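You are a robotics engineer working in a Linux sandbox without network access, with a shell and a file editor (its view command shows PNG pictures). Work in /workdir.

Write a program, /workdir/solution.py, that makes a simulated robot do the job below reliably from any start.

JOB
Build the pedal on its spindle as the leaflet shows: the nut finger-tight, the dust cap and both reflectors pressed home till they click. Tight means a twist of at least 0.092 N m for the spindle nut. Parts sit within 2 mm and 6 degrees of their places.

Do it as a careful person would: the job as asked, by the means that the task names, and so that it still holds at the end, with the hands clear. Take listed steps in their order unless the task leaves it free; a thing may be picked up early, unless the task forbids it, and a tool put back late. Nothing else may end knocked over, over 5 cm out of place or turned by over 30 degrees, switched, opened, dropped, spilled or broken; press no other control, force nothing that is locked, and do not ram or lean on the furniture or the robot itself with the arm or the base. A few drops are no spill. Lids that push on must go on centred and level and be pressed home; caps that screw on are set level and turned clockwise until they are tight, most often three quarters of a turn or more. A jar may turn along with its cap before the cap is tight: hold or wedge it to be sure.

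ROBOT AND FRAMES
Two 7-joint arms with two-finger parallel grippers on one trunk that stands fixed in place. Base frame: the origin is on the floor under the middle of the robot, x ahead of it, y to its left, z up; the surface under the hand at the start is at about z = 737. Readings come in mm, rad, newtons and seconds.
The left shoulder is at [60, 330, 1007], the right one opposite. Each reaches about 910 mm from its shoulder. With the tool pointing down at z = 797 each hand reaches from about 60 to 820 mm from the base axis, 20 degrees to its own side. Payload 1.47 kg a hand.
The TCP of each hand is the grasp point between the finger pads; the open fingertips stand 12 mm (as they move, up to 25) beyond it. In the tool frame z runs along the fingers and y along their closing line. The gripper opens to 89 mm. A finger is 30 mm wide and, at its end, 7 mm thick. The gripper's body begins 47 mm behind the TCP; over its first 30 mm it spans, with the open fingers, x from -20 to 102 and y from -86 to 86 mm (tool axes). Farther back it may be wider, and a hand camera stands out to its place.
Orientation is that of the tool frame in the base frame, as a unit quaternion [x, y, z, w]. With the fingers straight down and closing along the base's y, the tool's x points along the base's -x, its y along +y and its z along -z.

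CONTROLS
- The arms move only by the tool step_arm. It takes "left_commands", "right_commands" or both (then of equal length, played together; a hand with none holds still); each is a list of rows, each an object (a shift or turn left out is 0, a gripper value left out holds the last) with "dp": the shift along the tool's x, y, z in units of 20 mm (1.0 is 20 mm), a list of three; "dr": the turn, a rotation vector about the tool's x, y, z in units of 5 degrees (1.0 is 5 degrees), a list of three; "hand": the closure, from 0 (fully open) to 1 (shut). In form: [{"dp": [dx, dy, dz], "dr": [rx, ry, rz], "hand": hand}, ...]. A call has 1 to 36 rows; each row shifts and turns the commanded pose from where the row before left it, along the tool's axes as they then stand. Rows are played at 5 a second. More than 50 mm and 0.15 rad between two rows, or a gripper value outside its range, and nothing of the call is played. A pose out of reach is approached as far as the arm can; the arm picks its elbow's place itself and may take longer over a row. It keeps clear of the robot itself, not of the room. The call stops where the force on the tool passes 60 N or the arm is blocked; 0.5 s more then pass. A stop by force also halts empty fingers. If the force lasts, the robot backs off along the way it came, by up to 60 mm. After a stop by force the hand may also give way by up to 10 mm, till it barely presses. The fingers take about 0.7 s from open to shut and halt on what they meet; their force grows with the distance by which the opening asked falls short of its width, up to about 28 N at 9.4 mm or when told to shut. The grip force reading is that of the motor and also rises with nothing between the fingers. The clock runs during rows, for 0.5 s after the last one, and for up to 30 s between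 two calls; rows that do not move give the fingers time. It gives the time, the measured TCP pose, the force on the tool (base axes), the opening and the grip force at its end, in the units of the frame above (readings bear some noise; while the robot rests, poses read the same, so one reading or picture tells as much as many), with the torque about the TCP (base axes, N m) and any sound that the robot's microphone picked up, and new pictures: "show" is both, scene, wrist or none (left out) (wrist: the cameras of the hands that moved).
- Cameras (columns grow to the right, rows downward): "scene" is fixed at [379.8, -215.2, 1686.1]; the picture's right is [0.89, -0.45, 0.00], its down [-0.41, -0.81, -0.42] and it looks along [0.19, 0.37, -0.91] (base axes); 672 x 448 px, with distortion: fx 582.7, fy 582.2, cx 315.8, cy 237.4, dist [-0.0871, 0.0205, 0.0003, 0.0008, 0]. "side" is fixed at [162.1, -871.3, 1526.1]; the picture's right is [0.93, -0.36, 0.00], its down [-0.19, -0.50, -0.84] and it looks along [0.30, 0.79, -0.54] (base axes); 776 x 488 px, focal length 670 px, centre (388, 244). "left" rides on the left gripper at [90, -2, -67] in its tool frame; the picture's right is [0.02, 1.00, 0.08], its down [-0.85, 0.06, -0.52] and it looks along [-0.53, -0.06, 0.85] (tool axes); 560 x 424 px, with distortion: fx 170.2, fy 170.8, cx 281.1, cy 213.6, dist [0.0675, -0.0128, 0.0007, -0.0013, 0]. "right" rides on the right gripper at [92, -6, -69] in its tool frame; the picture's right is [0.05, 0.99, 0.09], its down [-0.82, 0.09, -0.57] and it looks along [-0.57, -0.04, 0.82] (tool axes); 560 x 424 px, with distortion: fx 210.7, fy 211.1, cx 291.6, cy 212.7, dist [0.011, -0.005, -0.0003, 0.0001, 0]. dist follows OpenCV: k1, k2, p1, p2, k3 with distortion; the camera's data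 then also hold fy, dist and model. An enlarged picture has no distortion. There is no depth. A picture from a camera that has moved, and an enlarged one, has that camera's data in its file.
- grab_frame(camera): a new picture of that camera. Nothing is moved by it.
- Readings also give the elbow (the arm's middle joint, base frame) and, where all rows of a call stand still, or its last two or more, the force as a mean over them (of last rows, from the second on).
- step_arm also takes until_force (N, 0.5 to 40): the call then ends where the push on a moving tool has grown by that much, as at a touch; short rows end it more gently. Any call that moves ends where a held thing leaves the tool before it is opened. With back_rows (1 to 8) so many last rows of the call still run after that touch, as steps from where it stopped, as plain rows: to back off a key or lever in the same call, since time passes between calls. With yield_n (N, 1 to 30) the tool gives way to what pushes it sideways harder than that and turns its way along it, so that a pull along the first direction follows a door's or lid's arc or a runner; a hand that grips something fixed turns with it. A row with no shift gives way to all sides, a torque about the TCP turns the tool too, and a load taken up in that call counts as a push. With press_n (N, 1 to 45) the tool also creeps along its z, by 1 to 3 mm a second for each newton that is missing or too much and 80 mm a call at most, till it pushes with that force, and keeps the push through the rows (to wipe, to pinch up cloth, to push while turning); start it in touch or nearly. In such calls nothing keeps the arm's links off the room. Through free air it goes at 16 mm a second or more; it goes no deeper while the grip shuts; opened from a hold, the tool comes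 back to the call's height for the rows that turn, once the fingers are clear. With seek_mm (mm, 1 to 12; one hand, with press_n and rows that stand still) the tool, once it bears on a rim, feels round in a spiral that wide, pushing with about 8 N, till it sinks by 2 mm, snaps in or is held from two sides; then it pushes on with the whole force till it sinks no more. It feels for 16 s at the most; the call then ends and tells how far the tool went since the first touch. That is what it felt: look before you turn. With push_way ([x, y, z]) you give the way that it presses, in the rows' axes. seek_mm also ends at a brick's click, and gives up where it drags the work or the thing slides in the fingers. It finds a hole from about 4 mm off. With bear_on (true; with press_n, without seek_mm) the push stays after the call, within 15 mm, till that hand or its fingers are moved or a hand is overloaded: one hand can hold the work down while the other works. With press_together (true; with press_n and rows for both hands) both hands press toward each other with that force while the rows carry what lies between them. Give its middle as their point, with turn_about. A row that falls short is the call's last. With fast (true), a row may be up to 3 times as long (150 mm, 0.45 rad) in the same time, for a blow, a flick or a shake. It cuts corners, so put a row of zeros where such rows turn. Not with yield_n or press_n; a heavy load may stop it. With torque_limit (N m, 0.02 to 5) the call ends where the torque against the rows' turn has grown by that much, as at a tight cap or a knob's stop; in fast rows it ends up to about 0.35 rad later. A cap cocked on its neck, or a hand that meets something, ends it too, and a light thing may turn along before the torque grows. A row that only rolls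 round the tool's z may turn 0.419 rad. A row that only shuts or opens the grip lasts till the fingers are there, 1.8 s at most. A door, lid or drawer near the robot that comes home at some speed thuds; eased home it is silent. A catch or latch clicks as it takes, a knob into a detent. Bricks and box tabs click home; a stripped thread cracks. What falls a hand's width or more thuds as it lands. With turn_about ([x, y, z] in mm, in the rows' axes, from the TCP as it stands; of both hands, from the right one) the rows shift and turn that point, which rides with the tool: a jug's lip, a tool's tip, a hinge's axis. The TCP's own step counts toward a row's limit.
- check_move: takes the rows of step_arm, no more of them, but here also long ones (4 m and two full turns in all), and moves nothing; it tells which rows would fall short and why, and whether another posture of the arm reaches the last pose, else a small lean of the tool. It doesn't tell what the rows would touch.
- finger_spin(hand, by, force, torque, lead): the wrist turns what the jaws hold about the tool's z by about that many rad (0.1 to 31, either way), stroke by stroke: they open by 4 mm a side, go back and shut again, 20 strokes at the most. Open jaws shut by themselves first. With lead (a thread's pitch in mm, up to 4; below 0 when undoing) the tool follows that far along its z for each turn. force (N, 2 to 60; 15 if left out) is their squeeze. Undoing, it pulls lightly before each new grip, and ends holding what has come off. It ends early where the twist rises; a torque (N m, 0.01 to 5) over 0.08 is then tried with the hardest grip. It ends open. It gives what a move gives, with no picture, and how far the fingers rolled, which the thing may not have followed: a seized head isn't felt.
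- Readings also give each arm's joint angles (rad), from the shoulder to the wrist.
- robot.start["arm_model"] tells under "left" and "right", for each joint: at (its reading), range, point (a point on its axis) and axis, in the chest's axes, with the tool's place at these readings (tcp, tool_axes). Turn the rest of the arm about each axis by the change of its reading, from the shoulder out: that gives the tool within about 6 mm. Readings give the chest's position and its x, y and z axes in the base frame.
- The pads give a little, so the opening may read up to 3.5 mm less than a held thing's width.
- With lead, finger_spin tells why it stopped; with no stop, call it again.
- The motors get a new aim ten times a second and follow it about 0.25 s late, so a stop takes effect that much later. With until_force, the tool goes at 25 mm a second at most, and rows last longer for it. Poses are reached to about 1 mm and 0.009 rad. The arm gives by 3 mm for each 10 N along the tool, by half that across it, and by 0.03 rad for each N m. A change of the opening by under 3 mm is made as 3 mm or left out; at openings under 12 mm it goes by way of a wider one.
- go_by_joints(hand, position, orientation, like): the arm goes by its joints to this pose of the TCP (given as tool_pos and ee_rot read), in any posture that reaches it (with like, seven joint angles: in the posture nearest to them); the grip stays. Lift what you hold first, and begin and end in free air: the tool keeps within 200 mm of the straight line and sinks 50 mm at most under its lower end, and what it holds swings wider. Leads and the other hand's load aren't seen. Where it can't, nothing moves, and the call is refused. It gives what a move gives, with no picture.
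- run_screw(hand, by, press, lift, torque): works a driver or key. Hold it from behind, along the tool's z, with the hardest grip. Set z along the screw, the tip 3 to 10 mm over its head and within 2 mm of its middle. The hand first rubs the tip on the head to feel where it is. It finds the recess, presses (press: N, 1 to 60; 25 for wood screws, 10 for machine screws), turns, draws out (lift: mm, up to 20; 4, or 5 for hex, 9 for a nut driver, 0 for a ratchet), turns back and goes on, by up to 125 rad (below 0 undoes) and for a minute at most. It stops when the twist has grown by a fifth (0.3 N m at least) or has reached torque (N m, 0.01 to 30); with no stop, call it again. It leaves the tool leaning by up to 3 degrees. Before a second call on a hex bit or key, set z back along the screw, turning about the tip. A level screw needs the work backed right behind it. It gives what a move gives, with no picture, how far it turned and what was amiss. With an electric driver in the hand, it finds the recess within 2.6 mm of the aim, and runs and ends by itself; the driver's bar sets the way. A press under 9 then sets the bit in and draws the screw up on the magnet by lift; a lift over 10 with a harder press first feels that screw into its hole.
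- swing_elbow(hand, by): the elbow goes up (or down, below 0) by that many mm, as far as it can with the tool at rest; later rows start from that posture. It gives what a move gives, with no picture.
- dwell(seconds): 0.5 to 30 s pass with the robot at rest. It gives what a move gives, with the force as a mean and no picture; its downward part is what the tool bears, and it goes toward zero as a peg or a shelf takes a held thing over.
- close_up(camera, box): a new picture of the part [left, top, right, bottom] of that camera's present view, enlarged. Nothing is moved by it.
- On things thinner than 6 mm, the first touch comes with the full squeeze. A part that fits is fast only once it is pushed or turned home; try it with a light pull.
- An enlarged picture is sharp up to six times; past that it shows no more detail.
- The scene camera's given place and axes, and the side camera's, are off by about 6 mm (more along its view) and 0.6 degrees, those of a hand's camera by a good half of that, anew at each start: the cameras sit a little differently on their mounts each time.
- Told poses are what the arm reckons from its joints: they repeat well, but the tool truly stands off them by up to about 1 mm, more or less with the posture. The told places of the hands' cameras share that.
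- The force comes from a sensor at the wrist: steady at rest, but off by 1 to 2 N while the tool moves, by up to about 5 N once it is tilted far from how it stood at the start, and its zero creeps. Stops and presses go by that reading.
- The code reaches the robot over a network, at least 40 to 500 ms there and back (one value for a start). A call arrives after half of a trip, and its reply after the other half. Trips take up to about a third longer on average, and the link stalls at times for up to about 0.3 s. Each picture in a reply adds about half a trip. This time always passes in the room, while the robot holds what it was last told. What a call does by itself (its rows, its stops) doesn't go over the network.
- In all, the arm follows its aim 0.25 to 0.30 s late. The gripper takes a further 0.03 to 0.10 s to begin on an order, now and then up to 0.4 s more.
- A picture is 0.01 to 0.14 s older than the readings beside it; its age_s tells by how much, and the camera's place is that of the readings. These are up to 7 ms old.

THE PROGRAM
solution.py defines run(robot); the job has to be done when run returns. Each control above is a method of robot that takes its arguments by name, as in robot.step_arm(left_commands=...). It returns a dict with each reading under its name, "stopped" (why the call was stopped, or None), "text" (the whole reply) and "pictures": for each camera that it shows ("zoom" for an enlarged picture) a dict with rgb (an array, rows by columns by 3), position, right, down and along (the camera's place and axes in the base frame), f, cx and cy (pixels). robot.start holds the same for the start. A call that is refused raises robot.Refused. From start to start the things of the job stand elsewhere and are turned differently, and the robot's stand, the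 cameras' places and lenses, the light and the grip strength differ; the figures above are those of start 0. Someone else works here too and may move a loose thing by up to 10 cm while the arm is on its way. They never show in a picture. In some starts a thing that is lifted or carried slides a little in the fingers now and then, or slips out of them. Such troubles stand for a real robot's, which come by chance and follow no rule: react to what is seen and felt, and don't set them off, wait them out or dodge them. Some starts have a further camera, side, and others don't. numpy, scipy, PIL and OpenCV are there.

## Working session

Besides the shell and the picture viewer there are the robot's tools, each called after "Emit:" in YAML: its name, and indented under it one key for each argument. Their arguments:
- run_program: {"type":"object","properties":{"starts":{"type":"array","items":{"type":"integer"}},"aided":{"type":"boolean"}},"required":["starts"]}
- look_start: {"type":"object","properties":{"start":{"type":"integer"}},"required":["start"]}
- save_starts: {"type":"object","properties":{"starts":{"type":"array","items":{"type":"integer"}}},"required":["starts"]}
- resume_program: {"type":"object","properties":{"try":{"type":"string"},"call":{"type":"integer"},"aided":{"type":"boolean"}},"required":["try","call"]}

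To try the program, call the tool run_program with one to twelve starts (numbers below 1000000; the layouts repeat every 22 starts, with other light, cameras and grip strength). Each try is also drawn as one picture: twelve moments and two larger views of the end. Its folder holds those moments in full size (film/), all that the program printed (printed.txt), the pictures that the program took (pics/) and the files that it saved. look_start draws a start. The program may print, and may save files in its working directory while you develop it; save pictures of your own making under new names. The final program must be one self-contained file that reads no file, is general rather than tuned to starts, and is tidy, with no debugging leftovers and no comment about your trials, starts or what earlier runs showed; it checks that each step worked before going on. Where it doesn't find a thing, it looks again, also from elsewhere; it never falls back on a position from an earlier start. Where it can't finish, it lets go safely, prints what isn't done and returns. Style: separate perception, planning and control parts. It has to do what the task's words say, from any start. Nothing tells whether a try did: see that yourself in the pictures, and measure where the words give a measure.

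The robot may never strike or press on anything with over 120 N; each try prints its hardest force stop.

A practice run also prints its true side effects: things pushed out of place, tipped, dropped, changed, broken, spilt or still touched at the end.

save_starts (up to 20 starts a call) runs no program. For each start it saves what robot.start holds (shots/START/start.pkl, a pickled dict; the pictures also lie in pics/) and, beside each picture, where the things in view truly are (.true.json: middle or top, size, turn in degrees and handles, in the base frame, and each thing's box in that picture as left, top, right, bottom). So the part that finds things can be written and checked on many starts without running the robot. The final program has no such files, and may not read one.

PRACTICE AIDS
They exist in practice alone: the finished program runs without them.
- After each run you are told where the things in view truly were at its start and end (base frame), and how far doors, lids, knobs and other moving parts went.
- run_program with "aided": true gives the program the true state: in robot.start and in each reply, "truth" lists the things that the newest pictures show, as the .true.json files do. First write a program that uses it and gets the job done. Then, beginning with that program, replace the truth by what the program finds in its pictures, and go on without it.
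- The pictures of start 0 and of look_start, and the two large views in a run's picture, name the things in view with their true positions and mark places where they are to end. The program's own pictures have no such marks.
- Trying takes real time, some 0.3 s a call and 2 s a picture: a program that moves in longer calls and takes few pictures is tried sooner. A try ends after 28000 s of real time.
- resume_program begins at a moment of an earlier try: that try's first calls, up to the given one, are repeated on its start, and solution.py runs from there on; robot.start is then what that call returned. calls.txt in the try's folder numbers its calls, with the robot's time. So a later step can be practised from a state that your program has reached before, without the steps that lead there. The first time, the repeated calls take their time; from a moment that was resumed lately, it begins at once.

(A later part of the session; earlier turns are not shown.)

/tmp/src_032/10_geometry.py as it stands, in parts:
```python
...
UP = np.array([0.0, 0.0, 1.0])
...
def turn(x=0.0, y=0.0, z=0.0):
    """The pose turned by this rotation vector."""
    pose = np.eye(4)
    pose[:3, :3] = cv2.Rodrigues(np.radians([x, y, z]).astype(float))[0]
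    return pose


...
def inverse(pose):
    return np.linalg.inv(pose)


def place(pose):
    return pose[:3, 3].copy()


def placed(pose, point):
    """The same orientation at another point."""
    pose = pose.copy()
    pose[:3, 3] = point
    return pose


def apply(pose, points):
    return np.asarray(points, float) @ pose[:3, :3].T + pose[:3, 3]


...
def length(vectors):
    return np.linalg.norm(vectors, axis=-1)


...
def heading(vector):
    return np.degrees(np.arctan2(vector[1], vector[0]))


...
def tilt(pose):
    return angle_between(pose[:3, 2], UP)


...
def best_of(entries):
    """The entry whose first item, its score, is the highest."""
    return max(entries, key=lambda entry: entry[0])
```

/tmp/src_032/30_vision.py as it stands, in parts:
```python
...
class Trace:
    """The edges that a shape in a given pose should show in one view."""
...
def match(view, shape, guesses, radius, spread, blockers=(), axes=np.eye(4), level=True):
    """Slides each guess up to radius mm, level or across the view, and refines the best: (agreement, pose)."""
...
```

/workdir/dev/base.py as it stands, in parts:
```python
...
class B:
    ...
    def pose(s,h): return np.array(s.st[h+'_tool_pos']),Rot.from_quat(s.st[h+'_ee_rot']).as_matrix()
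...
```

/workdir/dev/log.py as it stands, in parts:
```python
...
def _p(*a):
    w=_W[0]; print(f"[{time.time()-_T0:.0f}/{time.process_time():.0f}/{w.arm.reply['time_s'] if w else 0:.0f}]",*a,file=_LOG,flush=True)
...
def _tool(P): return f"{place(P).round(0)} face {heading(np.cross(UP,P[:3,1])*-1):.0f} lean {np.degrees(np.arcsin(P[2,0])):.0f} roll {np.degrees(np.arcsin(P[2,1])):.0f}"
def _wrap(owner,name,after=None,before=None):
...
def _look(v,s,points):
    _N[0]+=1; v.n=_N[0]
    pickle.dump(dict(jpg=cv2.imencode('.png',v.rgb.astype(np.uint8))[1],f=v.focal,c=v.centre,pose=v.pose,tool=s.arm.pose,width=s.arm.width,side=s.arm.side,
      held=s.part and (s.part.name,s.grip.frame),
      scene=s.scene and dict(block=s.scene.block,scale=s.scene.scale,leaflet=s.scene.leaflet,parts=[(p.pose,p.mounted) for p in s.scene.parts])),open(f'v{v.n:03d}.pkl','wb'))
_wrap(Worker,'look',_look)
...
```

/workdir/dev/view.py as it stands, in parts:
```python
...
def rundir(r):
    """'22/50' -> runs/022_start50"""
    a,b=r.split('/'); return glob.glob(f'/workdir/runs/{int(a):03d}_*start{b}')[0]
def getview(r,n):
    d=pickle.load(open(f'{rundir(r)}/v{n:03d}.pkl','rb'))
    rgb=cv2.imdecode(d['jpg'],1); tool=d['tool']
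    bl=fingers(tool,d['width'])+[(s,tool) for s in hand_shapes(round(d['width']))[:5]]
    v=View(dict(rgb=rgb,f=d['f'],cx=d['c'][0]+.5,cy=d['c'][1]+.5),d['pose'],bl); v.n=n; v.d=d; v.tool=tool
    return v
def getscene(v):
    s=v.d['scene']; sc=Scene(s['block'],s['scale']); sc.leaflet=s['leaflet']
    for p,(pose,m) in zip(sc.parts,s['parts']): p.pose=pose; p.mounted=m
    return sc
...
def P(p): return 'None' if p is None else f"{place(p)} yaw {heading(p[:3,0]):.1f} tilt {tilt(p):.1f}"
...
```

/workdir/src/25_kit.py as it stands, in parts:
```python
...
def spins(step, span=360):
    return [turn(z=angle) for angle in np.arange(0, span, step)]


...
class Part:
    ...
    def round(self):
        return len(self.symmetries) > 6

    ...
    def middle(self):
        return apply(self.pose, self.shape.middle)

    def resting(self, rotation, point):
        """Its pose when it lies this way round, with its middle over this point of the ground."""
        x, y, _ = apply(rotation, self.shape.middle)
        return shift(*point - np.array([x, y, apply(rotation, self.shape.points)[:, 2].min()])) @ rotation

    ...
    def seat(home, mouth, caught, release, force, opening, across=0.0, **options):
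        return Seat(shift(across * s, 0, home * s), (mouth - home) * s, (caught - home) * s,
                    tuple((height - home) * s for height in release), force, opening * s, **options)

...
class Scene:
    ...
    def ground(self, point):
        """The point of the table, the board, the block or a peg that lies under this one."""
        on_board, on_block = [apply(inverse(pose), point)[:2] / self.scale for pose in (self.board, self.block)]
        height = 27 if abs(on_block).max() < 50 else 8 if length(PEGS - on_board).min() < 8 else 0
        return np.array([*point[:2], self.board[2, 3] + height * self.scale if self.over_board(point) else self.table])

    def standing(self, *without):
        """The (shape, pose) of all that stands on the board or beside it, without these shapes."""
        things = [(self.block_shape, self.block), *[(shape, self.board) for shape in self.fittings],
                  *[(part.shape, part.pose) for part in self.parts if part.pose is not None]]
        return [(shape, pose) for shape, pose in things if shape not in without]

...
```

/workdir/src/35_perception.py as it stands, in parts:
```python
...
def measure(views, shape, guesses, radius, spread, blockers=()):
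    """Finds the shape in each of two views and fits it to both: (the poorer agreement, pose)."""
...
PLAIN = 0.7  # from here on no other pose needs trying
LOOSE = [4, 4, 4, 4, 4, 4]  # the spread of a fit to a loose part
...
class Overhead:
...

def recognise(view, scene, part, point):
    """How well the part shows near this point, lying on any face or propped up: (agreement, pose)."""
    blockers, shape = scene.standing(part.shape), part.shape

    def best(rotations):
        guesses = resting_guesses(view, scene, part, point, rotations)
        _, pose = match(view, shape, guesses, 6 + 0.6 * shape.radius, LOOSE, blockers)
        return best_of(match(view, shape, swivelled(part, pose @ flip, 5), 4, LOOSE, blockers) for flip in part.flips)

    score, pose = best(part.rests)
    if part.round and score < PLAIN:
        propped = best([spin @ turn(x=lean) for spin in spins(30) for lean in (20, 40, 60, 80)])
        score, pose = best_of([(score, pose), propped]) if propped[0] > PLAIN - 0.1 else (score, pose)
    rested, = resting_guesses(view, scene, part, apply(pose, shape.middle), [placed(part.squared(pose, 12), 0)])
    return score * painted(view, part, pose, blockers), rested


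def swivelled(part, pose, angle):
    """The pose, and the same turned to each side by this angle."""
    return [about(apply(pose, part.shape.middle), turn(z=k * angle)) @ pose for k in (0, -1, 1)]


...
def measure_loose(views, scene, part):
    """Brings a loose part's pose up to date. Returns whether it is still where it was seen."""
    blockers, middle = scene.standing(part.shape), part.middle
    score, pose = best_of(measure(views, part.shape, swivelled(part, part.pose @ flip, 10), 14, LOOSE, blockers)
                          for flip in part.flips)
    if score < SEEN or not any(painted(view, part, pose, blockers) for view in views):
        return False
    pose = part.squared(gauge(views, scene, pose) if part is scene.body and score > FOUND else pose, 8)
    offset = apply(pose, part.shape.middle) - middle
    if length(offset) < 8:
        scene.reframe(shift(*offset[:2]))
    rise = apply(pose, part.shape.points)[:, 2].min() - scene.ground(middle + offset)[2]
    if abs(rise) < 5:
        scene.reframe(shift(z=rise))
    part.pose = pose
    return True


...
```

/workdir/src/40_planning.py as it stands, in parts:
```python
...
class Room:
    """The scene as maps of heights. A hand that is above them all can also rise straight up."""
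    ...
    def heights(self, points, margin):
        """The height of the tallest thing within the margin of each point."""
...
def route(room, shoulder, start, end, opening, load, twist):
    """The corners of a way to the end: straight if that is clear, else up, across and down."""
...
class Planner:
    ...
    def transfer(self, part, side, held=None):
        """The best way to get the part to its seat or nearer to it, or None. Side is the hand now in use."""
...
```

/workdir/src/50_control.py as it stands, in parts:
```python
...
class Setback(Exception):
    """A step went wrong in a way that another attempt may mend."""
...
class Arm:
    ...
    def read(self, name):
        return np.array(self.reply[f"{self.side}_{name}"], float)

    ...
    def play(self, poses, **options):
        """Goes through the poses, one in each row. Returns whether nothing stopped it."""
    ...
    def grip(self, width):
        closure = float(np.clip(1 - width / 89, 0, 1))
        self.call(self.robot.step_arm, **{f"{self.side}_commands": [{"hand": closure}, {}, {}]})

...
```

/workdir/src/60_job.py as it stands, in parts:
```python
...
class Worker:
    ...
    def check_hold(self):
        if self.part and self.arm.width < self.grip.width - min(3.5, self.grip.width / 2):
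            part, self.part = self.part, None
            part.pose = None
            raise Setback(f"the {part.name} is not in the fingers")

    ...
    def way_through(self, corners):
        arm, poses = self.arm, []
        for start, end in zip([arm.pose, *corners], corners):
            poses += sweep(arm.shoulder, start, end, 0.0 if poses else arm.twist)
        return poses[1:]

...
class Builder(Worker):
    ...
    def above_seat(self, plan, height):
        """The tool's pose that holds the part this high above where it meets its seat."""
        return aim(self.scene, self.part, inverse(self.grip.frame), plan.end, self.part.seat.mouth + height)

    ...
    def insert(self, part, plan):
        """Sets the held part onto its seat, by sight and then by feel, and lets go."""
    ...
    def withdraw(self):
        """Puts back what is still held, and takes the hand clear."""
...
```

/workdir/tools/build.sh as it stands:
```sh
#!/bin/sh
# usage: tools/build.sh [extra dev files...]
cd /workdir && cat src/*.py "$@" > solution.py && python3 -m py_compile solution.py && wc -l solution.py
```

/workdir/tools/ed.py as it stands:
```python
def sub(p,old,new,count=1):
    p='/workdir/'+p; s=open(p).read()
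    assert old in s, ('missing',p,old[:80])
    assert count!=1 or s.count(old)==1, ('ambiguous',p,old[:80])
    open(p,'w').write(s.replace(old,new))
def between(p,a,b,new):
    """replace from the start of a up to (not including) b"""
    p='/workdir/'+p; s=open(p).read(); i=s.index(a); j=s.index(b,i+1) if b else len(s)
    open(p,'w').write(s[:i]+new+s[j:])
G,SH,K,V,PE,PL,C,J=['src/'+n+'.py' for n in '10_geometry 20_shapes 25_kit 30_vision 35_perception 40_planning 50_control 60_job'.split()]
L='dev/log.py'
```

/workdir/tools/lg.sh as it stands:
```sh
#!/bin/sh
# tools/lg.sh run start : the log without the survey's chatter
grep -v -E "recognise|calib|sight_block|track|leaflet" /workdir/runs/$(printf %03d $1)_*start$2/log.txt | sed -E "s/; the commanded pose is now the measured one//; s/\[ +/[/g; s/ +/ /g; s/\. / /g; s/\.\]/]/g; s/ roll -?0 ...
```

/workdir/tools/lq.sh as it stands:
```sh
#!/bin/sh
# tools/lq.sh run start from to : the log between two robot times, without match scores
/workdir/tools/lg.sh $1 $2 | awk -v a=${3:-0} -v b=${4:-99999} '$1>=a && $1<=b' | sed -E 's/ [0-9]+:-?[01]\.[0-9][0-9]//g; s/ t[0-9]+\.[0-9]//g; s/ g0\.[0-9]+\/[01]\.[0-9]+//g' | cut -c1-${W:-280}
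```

```bash
cd /workdir && ls runs | tail -1; W=330 tools/lq.sh 33 11 | grep -v -E "fixture|held|loose|not reached" | sed "s/\['stopped in row[^]]*\]/S/g"
```

```text
033_start11
140 touch seal right cost 5.5 w 0 end [595 14 832] face -154 lean 52 foot [-20.08 0 28.4 ]
145 ELBOW [116.9, 486.0, 1253.9] [-88 34 100 140 -64 18 36] [569 91 862] face 146 lean 53 left_commands
149 ELBOW [17.0, 412.0, 1290.0] [-137 25 144 127 -12 56 5] [545 175 958] face 155 lean 39 roll 5 left_commands
166 mounted seal True [-0.25 -0.78 29.61] yaw 0.3 tilt 2.0 high 18 =0.81 
166 touch seal right cost 4.9 w 0 end [598 14 832] face -154 lean 45 foot [-19.11 0 29.31]
194 press [39 38 3.5] 8.1 2.5:3 2.7:7 3.0:12(-4,-3) 3.1:15 3.3:20(-4,-2) 3.4:23 4.4:26 6.7:25 7.1:29 7.3:34(-4,-2) 7.7:36 8.1:38 7.6:2>2.0 w 13.2
212 press [34.9 38 3.5] 11.5 1.1:5 1.2:9 1.3:13 1.4:18(-5,-4) 2.4:20(-5,-3) 6.5:17 6.8:22(-4,-2) 9.1:24(-4,-3) 10.7:26>-2.0 10.8:31(-4,-3)>-2.2 11.0:34(-4,-3)>-2.2 11.1:38(-4,-3)>-2.5 11.5:40>-2.6 10.8:3 w 13.2
228 press [27.4 38 3.5] 7.3 0.9:6(-4,-1) 1.0:9 1.1:14(-4,-3) 1.2:18(-5,-3) 1.3:20 3.2:21 6.6:21 7.0:26 7.1:29 7.0:32(-4,-3) 7.3:38(-5,-3) 6.7:2>1.7 w 13.2
245 press [24.1 38 3.5] 7.8 1.6:3 1.7:9 1.9:13(-4,-2) 2.0:18(-5,-3) 3.2:20(-4,-2) 3.3:24(-4,-2) 3.4:28(-4,-2) 3.5:31(-5,-2) 3.6:36(-4,-3) 7.7:33>-1.8 7.8:37(-4,-2)>-1.9 7.8:39(-4,-3)>-1.9 6.8:3 w 13.6
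263 press [20.3 38 3.5] 6.5 1.9:5 2.0:8(-4,-2) 2.2:13(-5,-3) 2.3:16(-4,-3) 2.4:19 2.9:22(-4,-2) 5.4:23 5.5:27 5.7:32(-4,-2) 5.9:35(-5,-3) 6.2:36 6.5:39 5.5:2 w 13.2
279 press [17.8 38 3.5] 7.5 1.9:4 2.1:9(-4,-2) 2.5:13(-4,-3) 2.7:16(-4,-3) 4.5:17 5.6:21 5.9:24(-5,-3) 6.9:28(-5,-3) 7.0:31(-5,-3)>-1.7 7.2:34(-4,-3)>-1.7 7.5:38(-4,-2)>-2.1 6.6:3 w 13.2
295 press [14.3 38 3.5] 6.2 1.6:4 1.8:9 1.9:12 2.1:16 2.4:21(-4,-3) 3.9:22 5.2:24 5.3:28 5.5:33(-5,-3) 5.7:35 6.2:39(-4,-3) 5.4:4>1.6 w 13.2
312 press [12.1 38 3.5] 6.1 1.9:6 2.1:9 2.2:12 3.6:16(-4,-2) 4.7:18(-4,-2) 5.6:21(-4,-2) 5.7:25(-4,-2) 5.8:30(-4,-2) 5.9:34(-6,-4) 6.0:38(-4,-3) 6.0:38 6.1:40 4.8:4 w 13.2
329 press [10 38 3.5] 4.4 2.4:5 2.6:8 2.8:12 2.9:16(-5,-3) 2.9:20(-4,-3) 3.0:24(-5,-3) 3.1:26 4.2:30(-5,-3) 4.3:34(-4,-2) 4.4:37 4.4:40(-4,-2) 3.1:3 w 13.2
341 mounted seal True [0.47 0.68 0.05] yaw 0.1 tilt 2.8 high 7 =0.79 
341 transfer red bearing right cost 6.8 w 23 pick [595 164 788] face -135 lean 45 end [599 16 822] face -154 lean 45 h 0.0 foot [-9.05 0 19.45]
355 transfer red bearing right cost 6.9 w 23 pick [596 165 787] face -140 lean 45 end [600 17 821] face -154 lean 45 h 0.0 foot [-9.05 0 19.45]
367 work_free True -8.9:-1 w 23.2
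367 transfer red bearing right cost 4.4 w 23 end [600 17 821] face -154 lean 45 h 0.0 foot [-9.05 0 19.45]
390 press [9 5 1.8] 9.4 9.2:0 w 23.2
411 press [80.7 8 4 ] 68.7 3.9:0 8.1:0 11.9:0 28.0:-1 36.2:0 40.3:0 43.5:0 64.0:0 68.5:1 68.5:4 68.7:9 68.7:0 w 23.2
415 touch red bearing right cost 4.8 w 0 end [600 16 838] face -154 lean 45 foot [-20.41 0 30.61]
421 mounted red bearing True [0.07 0.5 10.7 ] yaw -0.6 tilt 0.9 high -153 =0.93 
421 touch red bearing right cost 5.3 w 0 end [605 12 838] face -94 lean 45 foot [-20.41 0 30.61]
453 press [19.9 38 3.5] 13.6 2.2:3 2.3:7 2.8:12 3.3:15 3.5:19 3.8:25(-4,-4) 4.9:27 5.3:32 5.3:36 12.7:28 13.4:32 13.6:37 13.6:40 13.0:1 w 12.8
465 mounted red bearing True [-0.27 0.64 -0.6 ] yaw 0.7 tilt 0.3 high 31 =0.91 
```

```bash
cd /workdir && cat > /tmp/t5.py <<'E'
exec(open('/workdir/dev/view.py').read().split("if __name__")[0])
def tool(P): return f"{place(P).round(0)} f{heading(np.cross(UP,P[:3,1])*-1):.0f} l{np.degrees(np.arcsin(P[2,0])):.0f}"
rng=np.random.default_rng(int(sys.argv[1])); which=int(sys.argv[2]); N=int(sys.argv[3])
sh={'left':np.array([60,330,1007.]),'right':np.array([60,-330,1007.])}
for t in range(N):
    r,n=[('32/5',102),('32/9',100),('32/6',100),('32/8',112)][t%4]
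    sc=getscene(getview(r,n)); part=sc.parts[which]; part.mounted=False
    for p in sc.parts[which+1:]:
        if p.mounted: p.pose=None
    room=Room(sc,part)
    while 1:
        pt=sc.ground(place(sc.block)+[rng.uniform(-130,190),rng.uniform(-220,220),0])
        rest=turn(z=rng.uniform(0,360))@{6:turn(x=90)@turn(z=90),5:turn(x=180),4:turn(x=90),2:turn(x=90)}[which]
        part.pose=part.resting(rest,pt); pts=apply(part.pose,part.shape.points)
        if (room.heights(pts,1.4)<=pts[:,2]+.5).all(): break
    t0=time.time(); pl=Planner(sc,sh).transfer(part,'left')
    print(apply(inverse(sc.block),part.middle).round(0),part.middle.round(0)[:2],round(heading(part.pose[:3,2])),'->',pl and f"{pl.side} {pl.cost:.1f} w{pl.grip.width:.0f} {tool(part.pose@pl.grip.frame)} > {tool(pl.end)} {'D' if pl.height is None else ''}",f'{time.time()-t0:.0f}s',flush=True)
E
python3 /tmp/t5.py 1 6 14 > /tmp/o1 & python3 /tmp/t5.py 2 6 14 > /tmp/o2; wait; cat /tmp/o1 /tmp/o2 | sed -E 's/ +/ /g; s/\. / /g; s/\.\]/]/g'
```

```text
[ 38 197 -9] [653 266] -38 -> left 14.0 w12 [633 282 776] f142 l45 > [619 132 877] f-89 l-45 1s
[185 -54 -9] [ 818 -111] 62 -> right 15.7 w12 [ 804 -137 757] f-118 l52 > [634 -91 862] f81 l-38 1s
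[132 -48 2] [734 137] 108 -> left 13.6 w12 [725 166 788] f108 l52 > [602 113 884] f93 l-38 0s
[-112 121 -10] [500 24] 104 -> left 29.6 w52 [488 21 756] f-166 l-0 > [654 211 756] f120 l-0 D 2s
[ 12 -161 2] [635 -94] 55 -> right 19.3 w12 [ 618 -118 786] f-125 l52 > [ 485 -160 802] f180 l-38 D 2s
[ -47 -114 2] [ 579 -133] -180 -> right 24.6 w12 [ 597 -133 771] f-180 l30 > [429 175 760] f-120 l30 D 2s
[-41 -4 28] [559 171] -97 -> left 33.8 w49 [557 171 812] f173 l37 > [420 158 775] f-90 l37 D 2s
[185 85 -10] [799 11] 105 -> left 36.3 w52 [798 11 760] f-165 l37 > [659 201 760] f120 l37 D 2s
[ 32 -170 2] [ 655 -102] 134 -> right 25.2 w12 [647 -93 785] f134 l-0 > [434 150 774] f-120 l0 D 2s
[109 68 2] [763 21] -120 -> left 29.2 w49 [767 19 767] f150 l22 > [562 236 756] f120 l22 D 1s
[-116 20 -9] [482 190] 75 -> right 13.7 w12 [474 161 776] f-105 l52 > [602 113 884] f93 l-38 0s
[ 51 -110 2] [ 681 -193] -148 -> right 18.2 w13 [ 653 -211 771] f-148 l60 > [436 16 793] f-135 l-30 D 2s
[ -47 -216 -9] [ 577 -149] 142 -> right 18.9 w12 [ 592 -161 777] f142 l-30 > [421 141 791] f-135 l60 D 2s
[ 75 162 2] [745 119] 11 -> right 15.4 w12 [716 114 769] f-169 l52 > [634 -91 862] f81 l-38 2s
[-48 -88 2] [573 -21] -157 -> left 18.3 w12 [553 -30 788] f23 l-38 > [619 133 873] f91 l52 2s
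[ -38 -204 -9] [ 574 -224] 9 -> right 16.2 w12 [ 545 -229 757] f-171 l52 > [634 -91 862] f81 l-38 2s
[82 22 2] [679 205] -36 -> left 26.3 w12 [705 186 787] f144 l-0 > [448 176 775] f-150 l-0 D 2s
[ -15 -137 2] [ 617 -225] 35 -> right 21.3 w13 [ 600 -237 775] f35 l-30 > [481 141 780] f-135 l60 D 2s
[ 37 171 2] [653 240] -171 -> left 13.9 w12 [624 235 786] f-171 l52 > [619 131 880] f-89 l-38 0s
[-92 157 2] [579 141] 155 -> left 17.8 w12 [552 154 759] f155 l60 > [430 150 785] f135 l-30 D 2s
[145 55 2] [741 241] 56 -> left 23.9 w12 [726 219 787] f-124 l0 > [538 -87 775] f150 l0 D 2s
[38 38 29] [657 -47] -140 -> right 30.2 w13 [666 -39 798] f-140 l-0 > [511 166 760] f-150 l-0 D 2s
[ 14 172 2] [630 240] 131 -> left 14.1 w12 [613 260 787] f131 l45 > [619 132 877] f-89 l-45 2s
[134 21 2] [780 -29] 159 -> right 28.0 w49 [780 -28 768] f-111 l30 > [421 160 757] f180 l30 D 2s
[-110 -196 -9] [501 -26] 163 -> right 13.9 w12 [473 -17 776] f163 l52 > [602 113 884] f93 l-38 1s
[ 30 173 2] [638 87] -149 -> left 26.1 w13 [660 101 772] f-149 l-0 > [687 200 760] f180 l-0 D 2s
[ -2 209 -9] [613 276] 123 -> left 21.7 w12 [603 292 777] f-57 l-30 > [440 133 791] f-90 l60 D 2s
[120 -22 2] [759 -69] -19 -> right 28.2 w49 [762 -62 767] f-109 l15 > [427 160 755] f180 l15 D 2s
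```

```bash
cd /workdir && cat > /tmp/e.py <<'E'
import sys; sys.path.insert(0,'tools')
from ed import *
sub(PE,'''def recognise(view, scene, part, point):''','''def likeliest(view, shape, fits):
    """The best of these (agreement, pose). Of two that agree alike, the one that accounts for more edges wins."""
    return max(fits, key=lambda entry: entry[0] * Trace(view, shape, entry[1]).weights.sum() ** 0.2)


def recognise(view, scene, part, point):''')
sub(PE,'''        return best_of(match(view, shape, swivelled(part, pose @ flip, 5), 4, LOOSE, blockers) for flip in part.flips)
''','''        return likeliest(view, shape, [match(view, shape, swivelled(part, pose @ flip, 5), 4, LOOSE, blockers)
                                       for flip in part.flips])
''')
sub(PE,'''    if part.round and score < PLAIN:
        propped = best([spin @ turn(x=lean) for spin in spins(30) for lean in (20, 40, 60, 80)])
''','''    if part is not scene.body and score < PLAIN:
        propped = best([spin @ turn(x=lean) @ turn(z=90)
                        for spin in spins(12 if part.keyed else 30) for lean in (20, 40, 60, 78)])
''')
sub(PE,'''    score, pose = best_of(measure(views, part.shape, swivelled(part, part.pose @ flip, 10), 14, LOOSE, blockers)
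                          for flip in part.flips)
''','''    score, pose = likeliest(views[0], part.shape, [
        measure(views, part.shape, swivelled(part, part.pose @ flip, 10), 14, LOOSE, blockers) for flip in part.flips])
''')
sub(L,'''dict(block=s.scene.block,''','''dict(block=s.scene.block,board=s.scene.board,''')
sub('dev/view.py','''sc.leaflet=s['leaflet']''','''sc.leaflet=s['leaflet']; sc.board=s.get('board',s['block'])''')
E
python3 /tmp/e.py; cat > dev/drop.py <<'E'

# ---- dev: drops parts on purpose, to practise the recovery ----
_RNG=[None]; _DROPS={}
def _init(r,s,robot):
    _RNG[0]=np.random.default_rng(int(abs(sum(robot.start['left_tool_pos']))*10)+SEED)
    _DROPS.update(DROPS)
    for k in RINGS: _DROPS[k]=int(_RNG[0].random()<0.3)
_wrap(Worker,'__init__',_init)
_insert=Builder.insert
def _drop(s,part,plan):
    if not _DROPS.get(part.name): return _insert(s,part,plan)
    _DROPS[part.name]-=1; arm=s.arm; s.dropped=True
    goal=placed(arm.pose,place(s.above_seat(plan,40)))
    poses=s.way_through(route(Room(s.scene,part),arm.shoulder,arm.pose,goal,arm.width,s.load,arm.twist))
    far=[i for i,p in enumerate(poses) if length((apply(p@inverse(s.grip.frame),part.shape.middle)-place(s.scene.block))[:2])>70 and i>=2] or [2]
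    k=_RNG[0].choice(far)
    if arm.play(poses[:k+1]): arm.grip(arm.width+25)
    arm.grip(0); _p('DROP',part.name,_tool(arm.pose))
    s.check_hold(); raise Setback('still held')
Builder.insert=_drop
_fit=Builder.fit
def _fit2(s,part):
    while 1:
        s.dropped=False
        try: return _fit(s,part)
        except Setback:
            if not s.dropped:
                if part.seat.on_body: print('GAVE UP',part.name); s.withdraw(); return
                raise
Builder.fit=_fit2
_print=print
def print(*a,**k):
    if 'not in the fingers' not in str(a) or k: _print(*a,**k)
SEED=0; RINGS=('seal','red bearing','green bearing','body')
DROPS={'nut':1,'dust cap':3,'first reflector':2,'second reflector':1}
E
cat > /tmp/n2.py <<'E'
exec(open('/workdir/dev/view.py').read().split("if __name__")[0])
import re
for r in ['32/4','32/6','32/8','32/9','32/7']:
    for l in open(rundir(r)+'/log.txt'):
        if 'loose dust cap True' in l:
            ns=list(dict.fromkeys(map(int,re.findall(r'v(\d+):',l)))); vs=[getview(r,n) for n in ns]; sc=getscene(vs[0]); p=sc.parts[5]
            fs=[measure(vs,p.shape,[p.pose@f],14,LOOSE,sc.standing(p.shape)) for f in p.flips]
            print(r,ns,[(round(s,2),round(tilt(q)),round(Trace(vs[0],p.shape,q).weights.sum())) for s,q in fs])
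E
python3 /tmp/n2.py; tools/build.sh dev/log.py dev/drop.py
```

```text
32/4 [86, 87] [(0.85, 178, 122), (0.83, 0, 86)]
32/6 [72, 73] [(0.84, 1, 116), (0.69, 180, 159)]
32/6 [80, 81] [(0.83, 0, 108), (0.52, 176, 153)]
32/8 [82, 83] [(0.85, 0, 118), (0.68, 180, 161)]
32/8 [90, 91] [(0.79, 0, 107), (0.52, 176, 154)]
32/9 [86, 87] [(0.85, 1, 76), (0.51, 179, 97)]
32/9 [88, 89] [(0.85, 1, 74), (0.52, 178, 96)]
32/7 [74, 75] [(0.84, 0, 123), (0.68, 180, 162)]
2228 solution.py
```

```bash
cd /workdir && sed -i 's/weights.sum() \*\* 0.2)/weights.sum() ** 0.3)/' src/35_perception.py && tools/build.sh dev/log.py dev/drop.py
```

```text
2228 solution.py
```

Emit:
run_program:
  starts: [12,13,14,15,16,18]
  aided: true

```text
start 12: the program ran to its end; ended at 850 s after 674 calls; force stops 1, the hardest at 107 N; side effects: none; picture: runs/034_start12/film.png
truly, at the start (base frame, mm): pedal seal middle [599.0, 176.0, 756.0], turned 81.0 degrees; red sealed bearing middle [666.0, 163.0, 756.0], turned -83.0 degrees; pedal body middle [757.0, 169.0, 786.0], turned 48.0 degrees; green sealed bearing middle [547.0, -107.0, 757.0], turned -116.0 degrees; spindle nut middle [699.0, 119.0, 750.0], turned -111.0 degrees; dust cap middle [628.0, -154.0, 756.0], turned -167.0 degrees; pedal reflector middle [696.0, -95.0, 771.0], turned 96.0 degrees; pedal reflector middle [688.0, -146.0, 771.0], turned -91.0 degrees; spindle block middle [627.0, 24.0, 811.0], turned -101.0 degrees; pedal board middle [656.0, 19.0, 746.0], turned -101.0 degrees
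truly, at the end (base frame, mm): pedal seal middle [625.0, 24.0, 787.0], turned 89.0 degrees; red sealed bearing middle [625.0, 24.0, 792.0], turned -86.0 degrees; pedal body middle [625.0, 24.0, 827.0], turned 78.0 degrees; green sealed bearing middle [625.0, 24.0, 864.0], turned -99.0 degrees; spindle nut middle [663.0, 83.0, 752.0], turned -121.0 degrees; dust cap middle [626.0, -154.0, 756.0], turned -167.0 degrees; pedal reflector middle [693.0, -96.0, 771.0], turned 96.0 degrees; pedal reflector middle [685.0, -147.0, 771.0], turned -91.0 degrees
seal: fitted
red bearing: fitted
body: fitted
green bearing: fitted
nut: it could not be taken from where it was last seen
nut: it could not be taken from where it was last seen
nut: it could not be taken from where it was last seen
nut: it could not be taken from where it was last seen
nut: it could not be taken from where it was last seen
nut: it could not be taken from where it was last seen
nut: it could not be taken from where it was last seen
nut: it could not be taken from where it was last seen
nut: it could not be taken from where it was last seen
nut: it could not be taken from where it was last seen
nut: it could not be taken from where it was last seen
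nut: it could not be taken from where it was last seen
nut: it could not be taken from where it was last seen
nut: it could not be taken from where it was last seen
nut: it could not be taken from where it was last seen
nut: it could not be taken from where it was last seen
nut: it could not be taken from where it was last seen
nut: it could not be taken from where it was last seen
nut: it could not be taken from where it was last seen
Stopped, as the nut could not be fitted. Not done: nut, dust cap, first reflector, second reflector.
real 970 cpu 164 views 223 elbow 515.1

start 13: the program ran to its end; ended at 2541 s after 2103 calls; force stops 0; side effects: none; picture: runs/034_start13/film.png
truly, at the start (base frame, mm): pedal seal middle [561.0, 173.0, 756.0], turned -75.0 degrees; red sealed bearing middle [527.0, -110.0, 757.0], turned -80.0 degrees; pedal body middle [723.0, 244.0, 775.0], turned 130.0 degrees; green sealed bearing middle [630.0, 167.0, 757.0], turned -74.0 degrees; spindle nut middle [782.0, 21.0, 739.0], turned -115.0 degrees; dust cap middle [547.0, 119.0, 756.0], turned 20.0 degrees; pedal reflector middle [692.0, -76.0, 772.0], turned 76.0 degrees; pedal reflector middle [677.0, -108.0, 772.0], turned 65.0 degrees; spindle block middle [598.0, 26.0, 812.0], turned -97.0 degrees; pedal board middle [627.0, 22.0, 747.0], turned -97.0 degrees
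truly, at the end (base frame, mm): pedal seal middle [598.0, 28.0, 788.0], turned -91.0 degrees; red sealed bearing middle [597.0, 28.0, 792.0], turned -60.0 degrees; pedal body middle [598.0, 28.0, 827.0], turned 83.0 degrees; green sealed bearing middle [598.0, 28.0, 864.0], turned -77.0 degrees; spindle nut middle [597.0, 28.0, 873.0], turned 8.0 degrees; dust cap middle [598.0, 28.0, 873.0], turned -63.0 degrees; pedal reflector middle [593.0, -13.0, 830.0], turned 83.0 degrees; pedal reflector middle [603.0, 69.0, 830.0], turned -96.0 degrees
seal: fitted
red bearing: fitted
body: fitted
green bearing: fitted
nut: fitted
dust cap: fitted
first reflector: fitted
second reflector: the hand met something on its way in
second reflector: it did not go on
second reflector: it did not go on
second reflector: it did not go on
second reflector: it did not go on
second reflector: it did not go on
second reflector: it did not go on
second reflector: it did not go on
second reflector: it did not go on
second reflector: it did not go on
second reflector: it did not go on
second reflector: it could not be taken from where it was last seen
second reflector: fitted
real 3340 cpu 221 views 273 elbow 388.0

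start 14: the program ran to its end; ended at 2105 s after 1995 calls; force stops 0; side effects: none; picture: runs/034_start14/film.png
truly, at the start (base frame, mm): pedal seal middle [554.0, 98.0, 762.0], turned -69.0 degrees; red sealed bearing middle [620.0, 108.0, 763.0], turned -70.0 degrees; pedal body middle [660.0, 202.0, 780.0], turned 178.0 degrees; green sealed bearing middle [595.0, -167.0, 764.0], turned -96.0 degrees; spindle nut middle [659.0, -232.0, 746.0], turned 76.0 degrees; dust cap middle [787.0, 27.0, 752.0], turned 96.0 degrees; pedal reflector middle [715.0, -99.0, 777.0], turned 116.0 degrees; pedal reflector middle [764.0, -129.0, 777.0], turned 111.0 degrees; spindle block middle [624.0, -27.0, 814.0], turned -81.0 degrees; pedal board middle [652.0, -23.0, 754.0], turned -81.0 degrees
truly, at the end (base frame, mm): pedal seal middle [625.0, -27.0, 792.0], turned -56.0 degrees; red sealed bearing middle [624.0, -27.0, 796.0], turned -90.0 degrees; pedal body middle [625.0, -27.0, 829.0], turned 99.0 degrees; green sealed bearing middle [277.0, 455.0, 752.0], turned -66.0 degrees; spindle nut middle [659.0, -232.0, 746.0], turned 76.0 degrees; dust cap middle [787.0, 27.0, 752.0], turned 96.0 degrees; pedal reflector middle [714.0, -99.0, 777.0], turned 116.0 degrees; pedal reflector middle [764.0, -129.0, 777.0], turned 111.0 degrees
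seal: the left hand did not get where it was sent
seal: fitted
red bearing: fitted
body: fitted
green bearing: the right hand did not get where it was sent
green bearing: the right hand did not get where it was sent
green bearing: the green bearing was not found
green bearing: the green bearing was not found
green bearing: the green bearing was not found
green bearing: the green bearing was not found
green bearing: the green bearing was not found
green bearing: the green bearing was not found
green bearing: the green bearing was not found
green bearing: the green bearing was not found
green bearing: the green bearing was not found
green bearing: the green bearing was not found
green bearing: the green bearing was not found
green bearing: the green bearing was not found
green bearing: the green bearing was not found
green bearing: the green bearing was not found
green bearing: the green bearing was not found
green bearing: the green bearing was not found
green bearing: the green bearing was not found
Stopped, as the green bearing could not be fitted. Not done: green bearing, nut, dust cap, first reflector, second reflector.
real 2170 cpu 599 views 1213 elbow 364.0

start 15: the program ran to its end; ended at 1299 s after 1026 calls; force stops 0; side effects: pedal nut was dropped, not set down; picture: runs/034_start15/film.png
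truly, at the start (base frame, mm): pedal seal middle [567.0, -205.0, 771.0], turned 58.0 degrees; red sealed bearing middle [618.0, 88.0, 772.0], turned -73.0 degrees; pedal body middle [731.0, 135.0, 802.0], turned 134.0 degrees; green sealed bearing middle [551.0, 84.0, 772.0], turned -87.0 degrees; spindle nut middle [807.0, -15.0, 753.0], turned 7.0 degrees; dust cap middle [523.0, 41.0, 771.0], turned -33.0 degrees; pedal reflector middle [724.0, -140.0, 787.0], turned 89.0 degrees; pedal reflector middle [743.0, -211.0, 787.0], turned 78.0 degrees; spindle block middle [614.0, -57.0, 827.0], turned -87.0 degrees; pedal board middle [644.0, -55.0, 762.0], turned -87.0 degrees
truly, at the end (base frame, mm): pedal seal middle [612.0, -58.0, 803.0], turned 78.0 degrees; red sealed bearing middle [612.0, -58.0, 808.0], turned 103.0 degrees; pedal body middle [612.0, -58.0, 843.0], turned -87.0 degrees; green sealed bearing middle [612.0, -58.0, 880.0], turned -99.0 degrees; spindle nut middle [821.0, -37.0, 755.0], turned 14.0 degrees; dust cap middle [524.0, 41.0, 771.0], turned -33.0 degrees; pedal reflector middle [724.0, -140.0, 787.0], turned 89.0 degrees; pedal reflector middle [743.0, -211.0, 787.0], turned 78.0 degrees
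seal: the hand met something on its way in
seal: fitted
red bearing: fitted
body: the hand met something on its way in
body: the hand met something on its way in
body: fitted
green bearing: fitted
nut: it did not come away in the fingers
nut: it could not be taken from where it was last seen
nut: it did not come away in the fingers
nut: it did not come away in the fingers
nut: it could not be taken from where it was last seen
nut: it could not be taken from where it was last seen
nut: it could not be taken from where it was last seen
nut: it could not be taken from where it was last seen
nut: it could not be taken from where it was last seen
nut: it could not be taken from where it was last seen
nut: it could not be taken from where it was last seen
nut: it could not be taken from where it was last seen
nut: it could not be taken from where it was last seen
nut: it could not be taken from where it was last seen
nut: it could not be taken from where it was last seen
nut: it could not be taken from where it was last seen
nut: it could not be taken from where it was last seen
nut: it could not be taken from where it was last seen
nut: it could not be taken from where it was last seen
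Stopped, as the nut could not be fitted. Not done: nut, dust cap, first reflector, second reflector.
real 1324 cpu 253 views 262 elbow 424.1

start 16: the program ran to its end; ended at 1855 s after 1155 calls; force stops 0; side effects: none; picture: runs/034_start16/film.png
truly, at the start (base frame, mm): pedal seal middle [586.0, -199.0, 763.0], turned -93.0 degrees; red sealed bearing middle [545.0, 82.0, 764.0], turned -103.0 degrees; pedal body middle [559.0, 191.0, 781.0], turned 94.0 degrees; green sealed bearing middle [614.0, 92.0, 764.0], turned 112.0 degrees; spindle nut middle [700.0, -178.0, 757.0], turned -158.0 degrees; dust cap middle [527.0, 12.0, 763.0], turned 105.0 degrees; pedal reflector middle [739.0, -118.0, 778.0], turned 97.0 degrees; pedal reflector middle [756.0, -159.0, 778.0], turned 115.0 degrees; spindle block middle [619.0, -50.0, 818.0], turned -82.0 degrees; pedal board middle [648.0, -46.0, 754.0], turned -82.0 degrees
truly, at the end (base frame, mm): pedal seal middle [621.0, -50.0, 794.0], turned -90.0 degrees; red sealed bearing middle [620.0, -50.0, 799.0], turned -149.0 degrees; pedal body middle [621.0, -50.0, 833.0], turned 98.0 degrees; green sealed bearing middle [621.0, -51.0, 870.0], turned 106.0 degrees; spindle nut middle [620.0, -51.0, 878.0], turned -18.0 degrees; dust cap middle [621.0, -51.0, 879.0], turned 177.0 degrees; pedal reflector middle [627.0, -91.0, 836.0], turned 96.0 degrees; pedal reflector middle [615.0, -10.0, 837.0], turned 99.0 degrees
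seal: fitted
red bearing: fitted
body: fitted
green bearing: fitted
nut: it did not come away in the fingers
nut: it could not be taken from where it was last seen
nut: fitted
dust cap: fitted
first reflector: it could not be taken from where it was last seen
first reflector: fitted
second reflector: fitted
real 1729 cpu 186 views 192 elbow 353.0

start 18: the program ran to its end; ended at 2066 s after 1231 calls; force stops 0; side effects: none; picture: runs/034_start18/film.png
truly, at the start (base frame, mm): pedal seal middle [601.0, 231.0, 756.0], turned -98.0 degrees; red sealed bearing middle [565.0, -44.0, 757.0], turned 113.0 degrees; pedal body middle [791.0, 227.0, 785.0], turned -101.0 degrees; green sealed bearing middle [667.0, 222.0, 757.0], turned 83.0 degrees; spindle nut middle [639.0, 184.0, 751.0], turned -137.0 degrees; dust cap middle [576.0, -147.0, 745.0], turned 58.0 degrees; pedal reflector middle [707.0, -46.0, 771.0], turned -107.0 degrees; pedal reflector middle [713.0, -87.0, 771.0], turned 93.0 degrees; spindle block middle [635.0, 87.0, 810.0], turned -98.0 degrees; pedal board middle [663.0, 83.0, 747.0], turned -98.0 degrees
truly, at the end (base frame, mm): pedal seal middle [636.0, 87.0, 786.0], turned -120.0 degrees; red sealed bearing middle [636.0, 87.0, 791.0], turned 168.0 degrees; pedal body middle [636.0, 87.0, 825.0], turned -98.0 degrees; green sealed bearing middle [636.0, 87.0, 860.0], turned 99.0 degrees; spindle nut middle [636.0, 87.0, 869.0], turned 29.0 degrees; dust cap middle [636.0, 87.0, 869.0], turned 72.0 degrees; pedal reflector middle [631.0, 47.0, 827.0], turned -100.0 degrees; pedal reflector middle [641.0, 126.0, 828.0], turned 85.0 degrees
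seal: the hand met something on its way in
seal: the hand met something on its way in
seal: the hand met something on its way in
seal: fitted
red bearing: fitted
body: fitted
green bearing: fitted
nut: fitted
dust cap: fitted
first reflector: it could not be taken from where it was last seen
first reflector: it could not be taken from where it was last seen
first reflector: fitted
second reflector: fitted
real 2034 cpu 204 views 231 elbow 563.9
```

```bash
cd /workdir && sed -i "s/ | cut -c1-/ | sed -E 's\/: the force on the tool changed[^]]*\/ touch\/; s\/ =-?[01]\\\\.[0-9]+\/\/g' | cut -c1-/" tools/lq.sh; grep -n -i -E "force stop|force on the tool (passed|rose)|over 60|107" runs/034_start12/log.txt | cut -c1-100 | head -5; grep -i -E "stopped" runs/034_start12/log.txt | grep -v -E "held thing|as much as" | cut -c1-900; tools/lq.sh 34 12 | grep -E "ELBOW|UNWIND" | head
```

```text
14:[49/11/40] recognise green bearing [ 544.   -115.71  750.56] -> 0.9 [ 549.42 -106.66  755.37] yaw
88:[496/52/456] loose green bearing True [ 546.14 -107.08  759.13] [ 546.14 -107.08  755.67] yaw 0.4
103:[624/61/533] press [23.  38.   3.5] 9.3 2.4:1 2.5:5(-2,1) 2.6:9(-3,1) 2.9:14(-4,3) 4.9:15(-1,2) 
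137:[765/86/648] recognise nut [669.2   87.44 751.55] -> 0.75 [659.88  85.05 755.15] yaw 61.3 tilt 9
159:[821/107/698] recognise nut [564.   221.02 751.55] -> 0.5 [558.77 215.41 755.09] yaw 78.6 tilt 9
[624/61/533] press [23.  38.   3.5] 9.3 2.4:1 2.5:5(-2,1) 2.6:9(-3,1) 2.9:14(-4,3) 4.9:15(-1,2) 6.4:16(-1,1) 9.1:18(-2,1) 9.2:21(-2,1) 9.2:25(-3,2) 9.2:29(-3,2) 9.2:33(-4,2) 9.3:37(-4,2) 9.3:40(-3,2) 16.2:1['stopped in row 1 (left hand): the force on the tool passed its limit at 107 N (the readings are from after the stop); the commanded pose is now the measured one'] w 10.5
3 ELBOW [147.1, 515.1, 1222.9] [101 -46 -69 119 -42 84 -133] [381 -90 1080] face -0 lean -0 right_commands
603 UNWIND right [4 -7 21 108 -2 70 26]
```

```bash
cd /workdir && tools/lq.sh 34 12 470 600 | cut -c1-200; grep -E " 5(2[5-9]|3[0-9])\.[0-9] s" runs/034_start12/calls.txt | tr '\n' ';'; ls runs/034_start12/film
```

```text
477 work_free True -1.1:-7 -1.2:-6 -0.9:-4 -0.8:-4 -1.6:-5 -1.1:-3 -1.8:-3 -1.3:-6 -2.1:-6 -3.5:1 -6.5:-1 -10.1:-1 w 21.6
477 transfer green bearing left cost 0.0 w 22 end [619 29 896] face 154 lean -0 h 13.2 foot [7 -0 20.87]
481 not reached [0.45 -1.11 0.33] [0.14 0.09 0.15]
485 fixture True [625.63 24.99 747.98] yaw -10.7 body [0.9 -0.11 0 ] yaw 89.9
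485 held d(tool) [-0.27 -0.04 0.76] rot [0.1 -1.51 0.1 ]
490 held d(tool) [-0.73 0.03 -0.22] rot [-0.1 -5.7 -0.78]
494 press [7.5 2 1.8] 1.9 1.9:2 1.9:1 w 21.6
500 press [7.5 5 1.8] 3.6 3.5:-1 3.5:3 3.5:4 3.6:6 3.6:0 w 21.6
504 press [3.3 8 4 ] 1.7 0.0:4 1.6:7 1.7:9 1.6:0 w 21.6
506 touch green bearing left cost 1.0 w 0 end [626 25 897] face 154 lean -0 foot [0 0 34.73]
512 fixture True [625.49 25.64 748.47] yaw -10.6 body [1.07 -1.11 0 ] yaw 89.8
512 mounted green bearing True [0.62 -1.03 13.82] yaw -0.7 tilt 0.8 high 49
512 touch green bearing left cost 1.0 w 0 end [625 26 898] face 154 lean -0 foot [0 0 34.73]
533 press [23 38 3.5] 9.3 2.4:1 2.5:5 2.6:9 2.9:14(-4,3) 4.9:15 6.4:16 9.1:18 9.2:21 9.2:25 9.2:29 9.2:33(-4,2) 9.3:37(-4,2) 9.3:40 16.2:1['stopped in row 1 (left hand): the force on the tool passed i
543 press [13.7 38 3 ] -0.1 -0.2:4 0.0:9 -0.3:11>1.6 -0.1:15>1.7 -0.1:18>2.3 -0.2:20>2.8 -0.1:25>3.3 -0.1:28>4.0 -0.3:2>4.5 w 10.5
550 fixture True [625.7 24.75 748.39] yaw -10.6 body [0.12 -0.13 0 ] yaw 89.1
550 mounted green bearing True [0.16 -0.12 0.29] yaw -0.1 tilt 1.0 high -27
550 transfer nut left cost 3.5 w 13 pick [702 128 776] face -111 lean -5 end [635 25 905] face -176 lean -5 h 7.5 foot [-6.59 -0 28.38]
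565 loose nut True [698.71 118.48 752.92] [698.71 118.48 748.44] yaw 8.8 table 736.6
565 transfer nut left cost 3.6 w 13 pick [702 127 776] face -111 lean -5 end [635 24 905] face -176 lean -5 h 7.5 foot [-6.59 -0 28.38]
575 work_free True -11.0:0 w 12.8
575 transfer nut left cost 0.3 w 13 end [635 24 905] face -176 lean -5 h 7.5 foot [-6.59 -0 28.38]
580 reply left ['heard: thud'] [675 86 934] face -111 lean -5 w 38.0 F [0 -0.1 0.1]
581 DROP nut [675 86 933] face -111 lean -5
581 SETBACK the nut is not in the fingers
586 not reached [0.15 0.64 -1.04] [-0.05 0.07 0.22]
589 transfer nut None
589 SETBACK it could not be taken from where it was last seen
406 525.6 s step_arm;407 526.5 s step_arm;408 527.3 s step_arm;409 528.2 s step_arm;410 529.0 s step_arm;411 529.8 s step_arm;412 530.7 s step_arm;413 531.5 s step_arm;414 532.4 s step_arm;415 533.0 s step_arm;416 534.0 s step_arm;417 535.2 s step_arm;418 536.2 s step_arm;419 537.4 s step_arm;420 538.4 s step_arm;421 539.5 s step_arm;00_0s.png
01_35s.png
02_70s.png
03_102s.png
04_147s.png
05_208s.png
06_258s.png
07_365s.png
08_506s.png
09_629s.png
10_736s.png
11_850s.png
```

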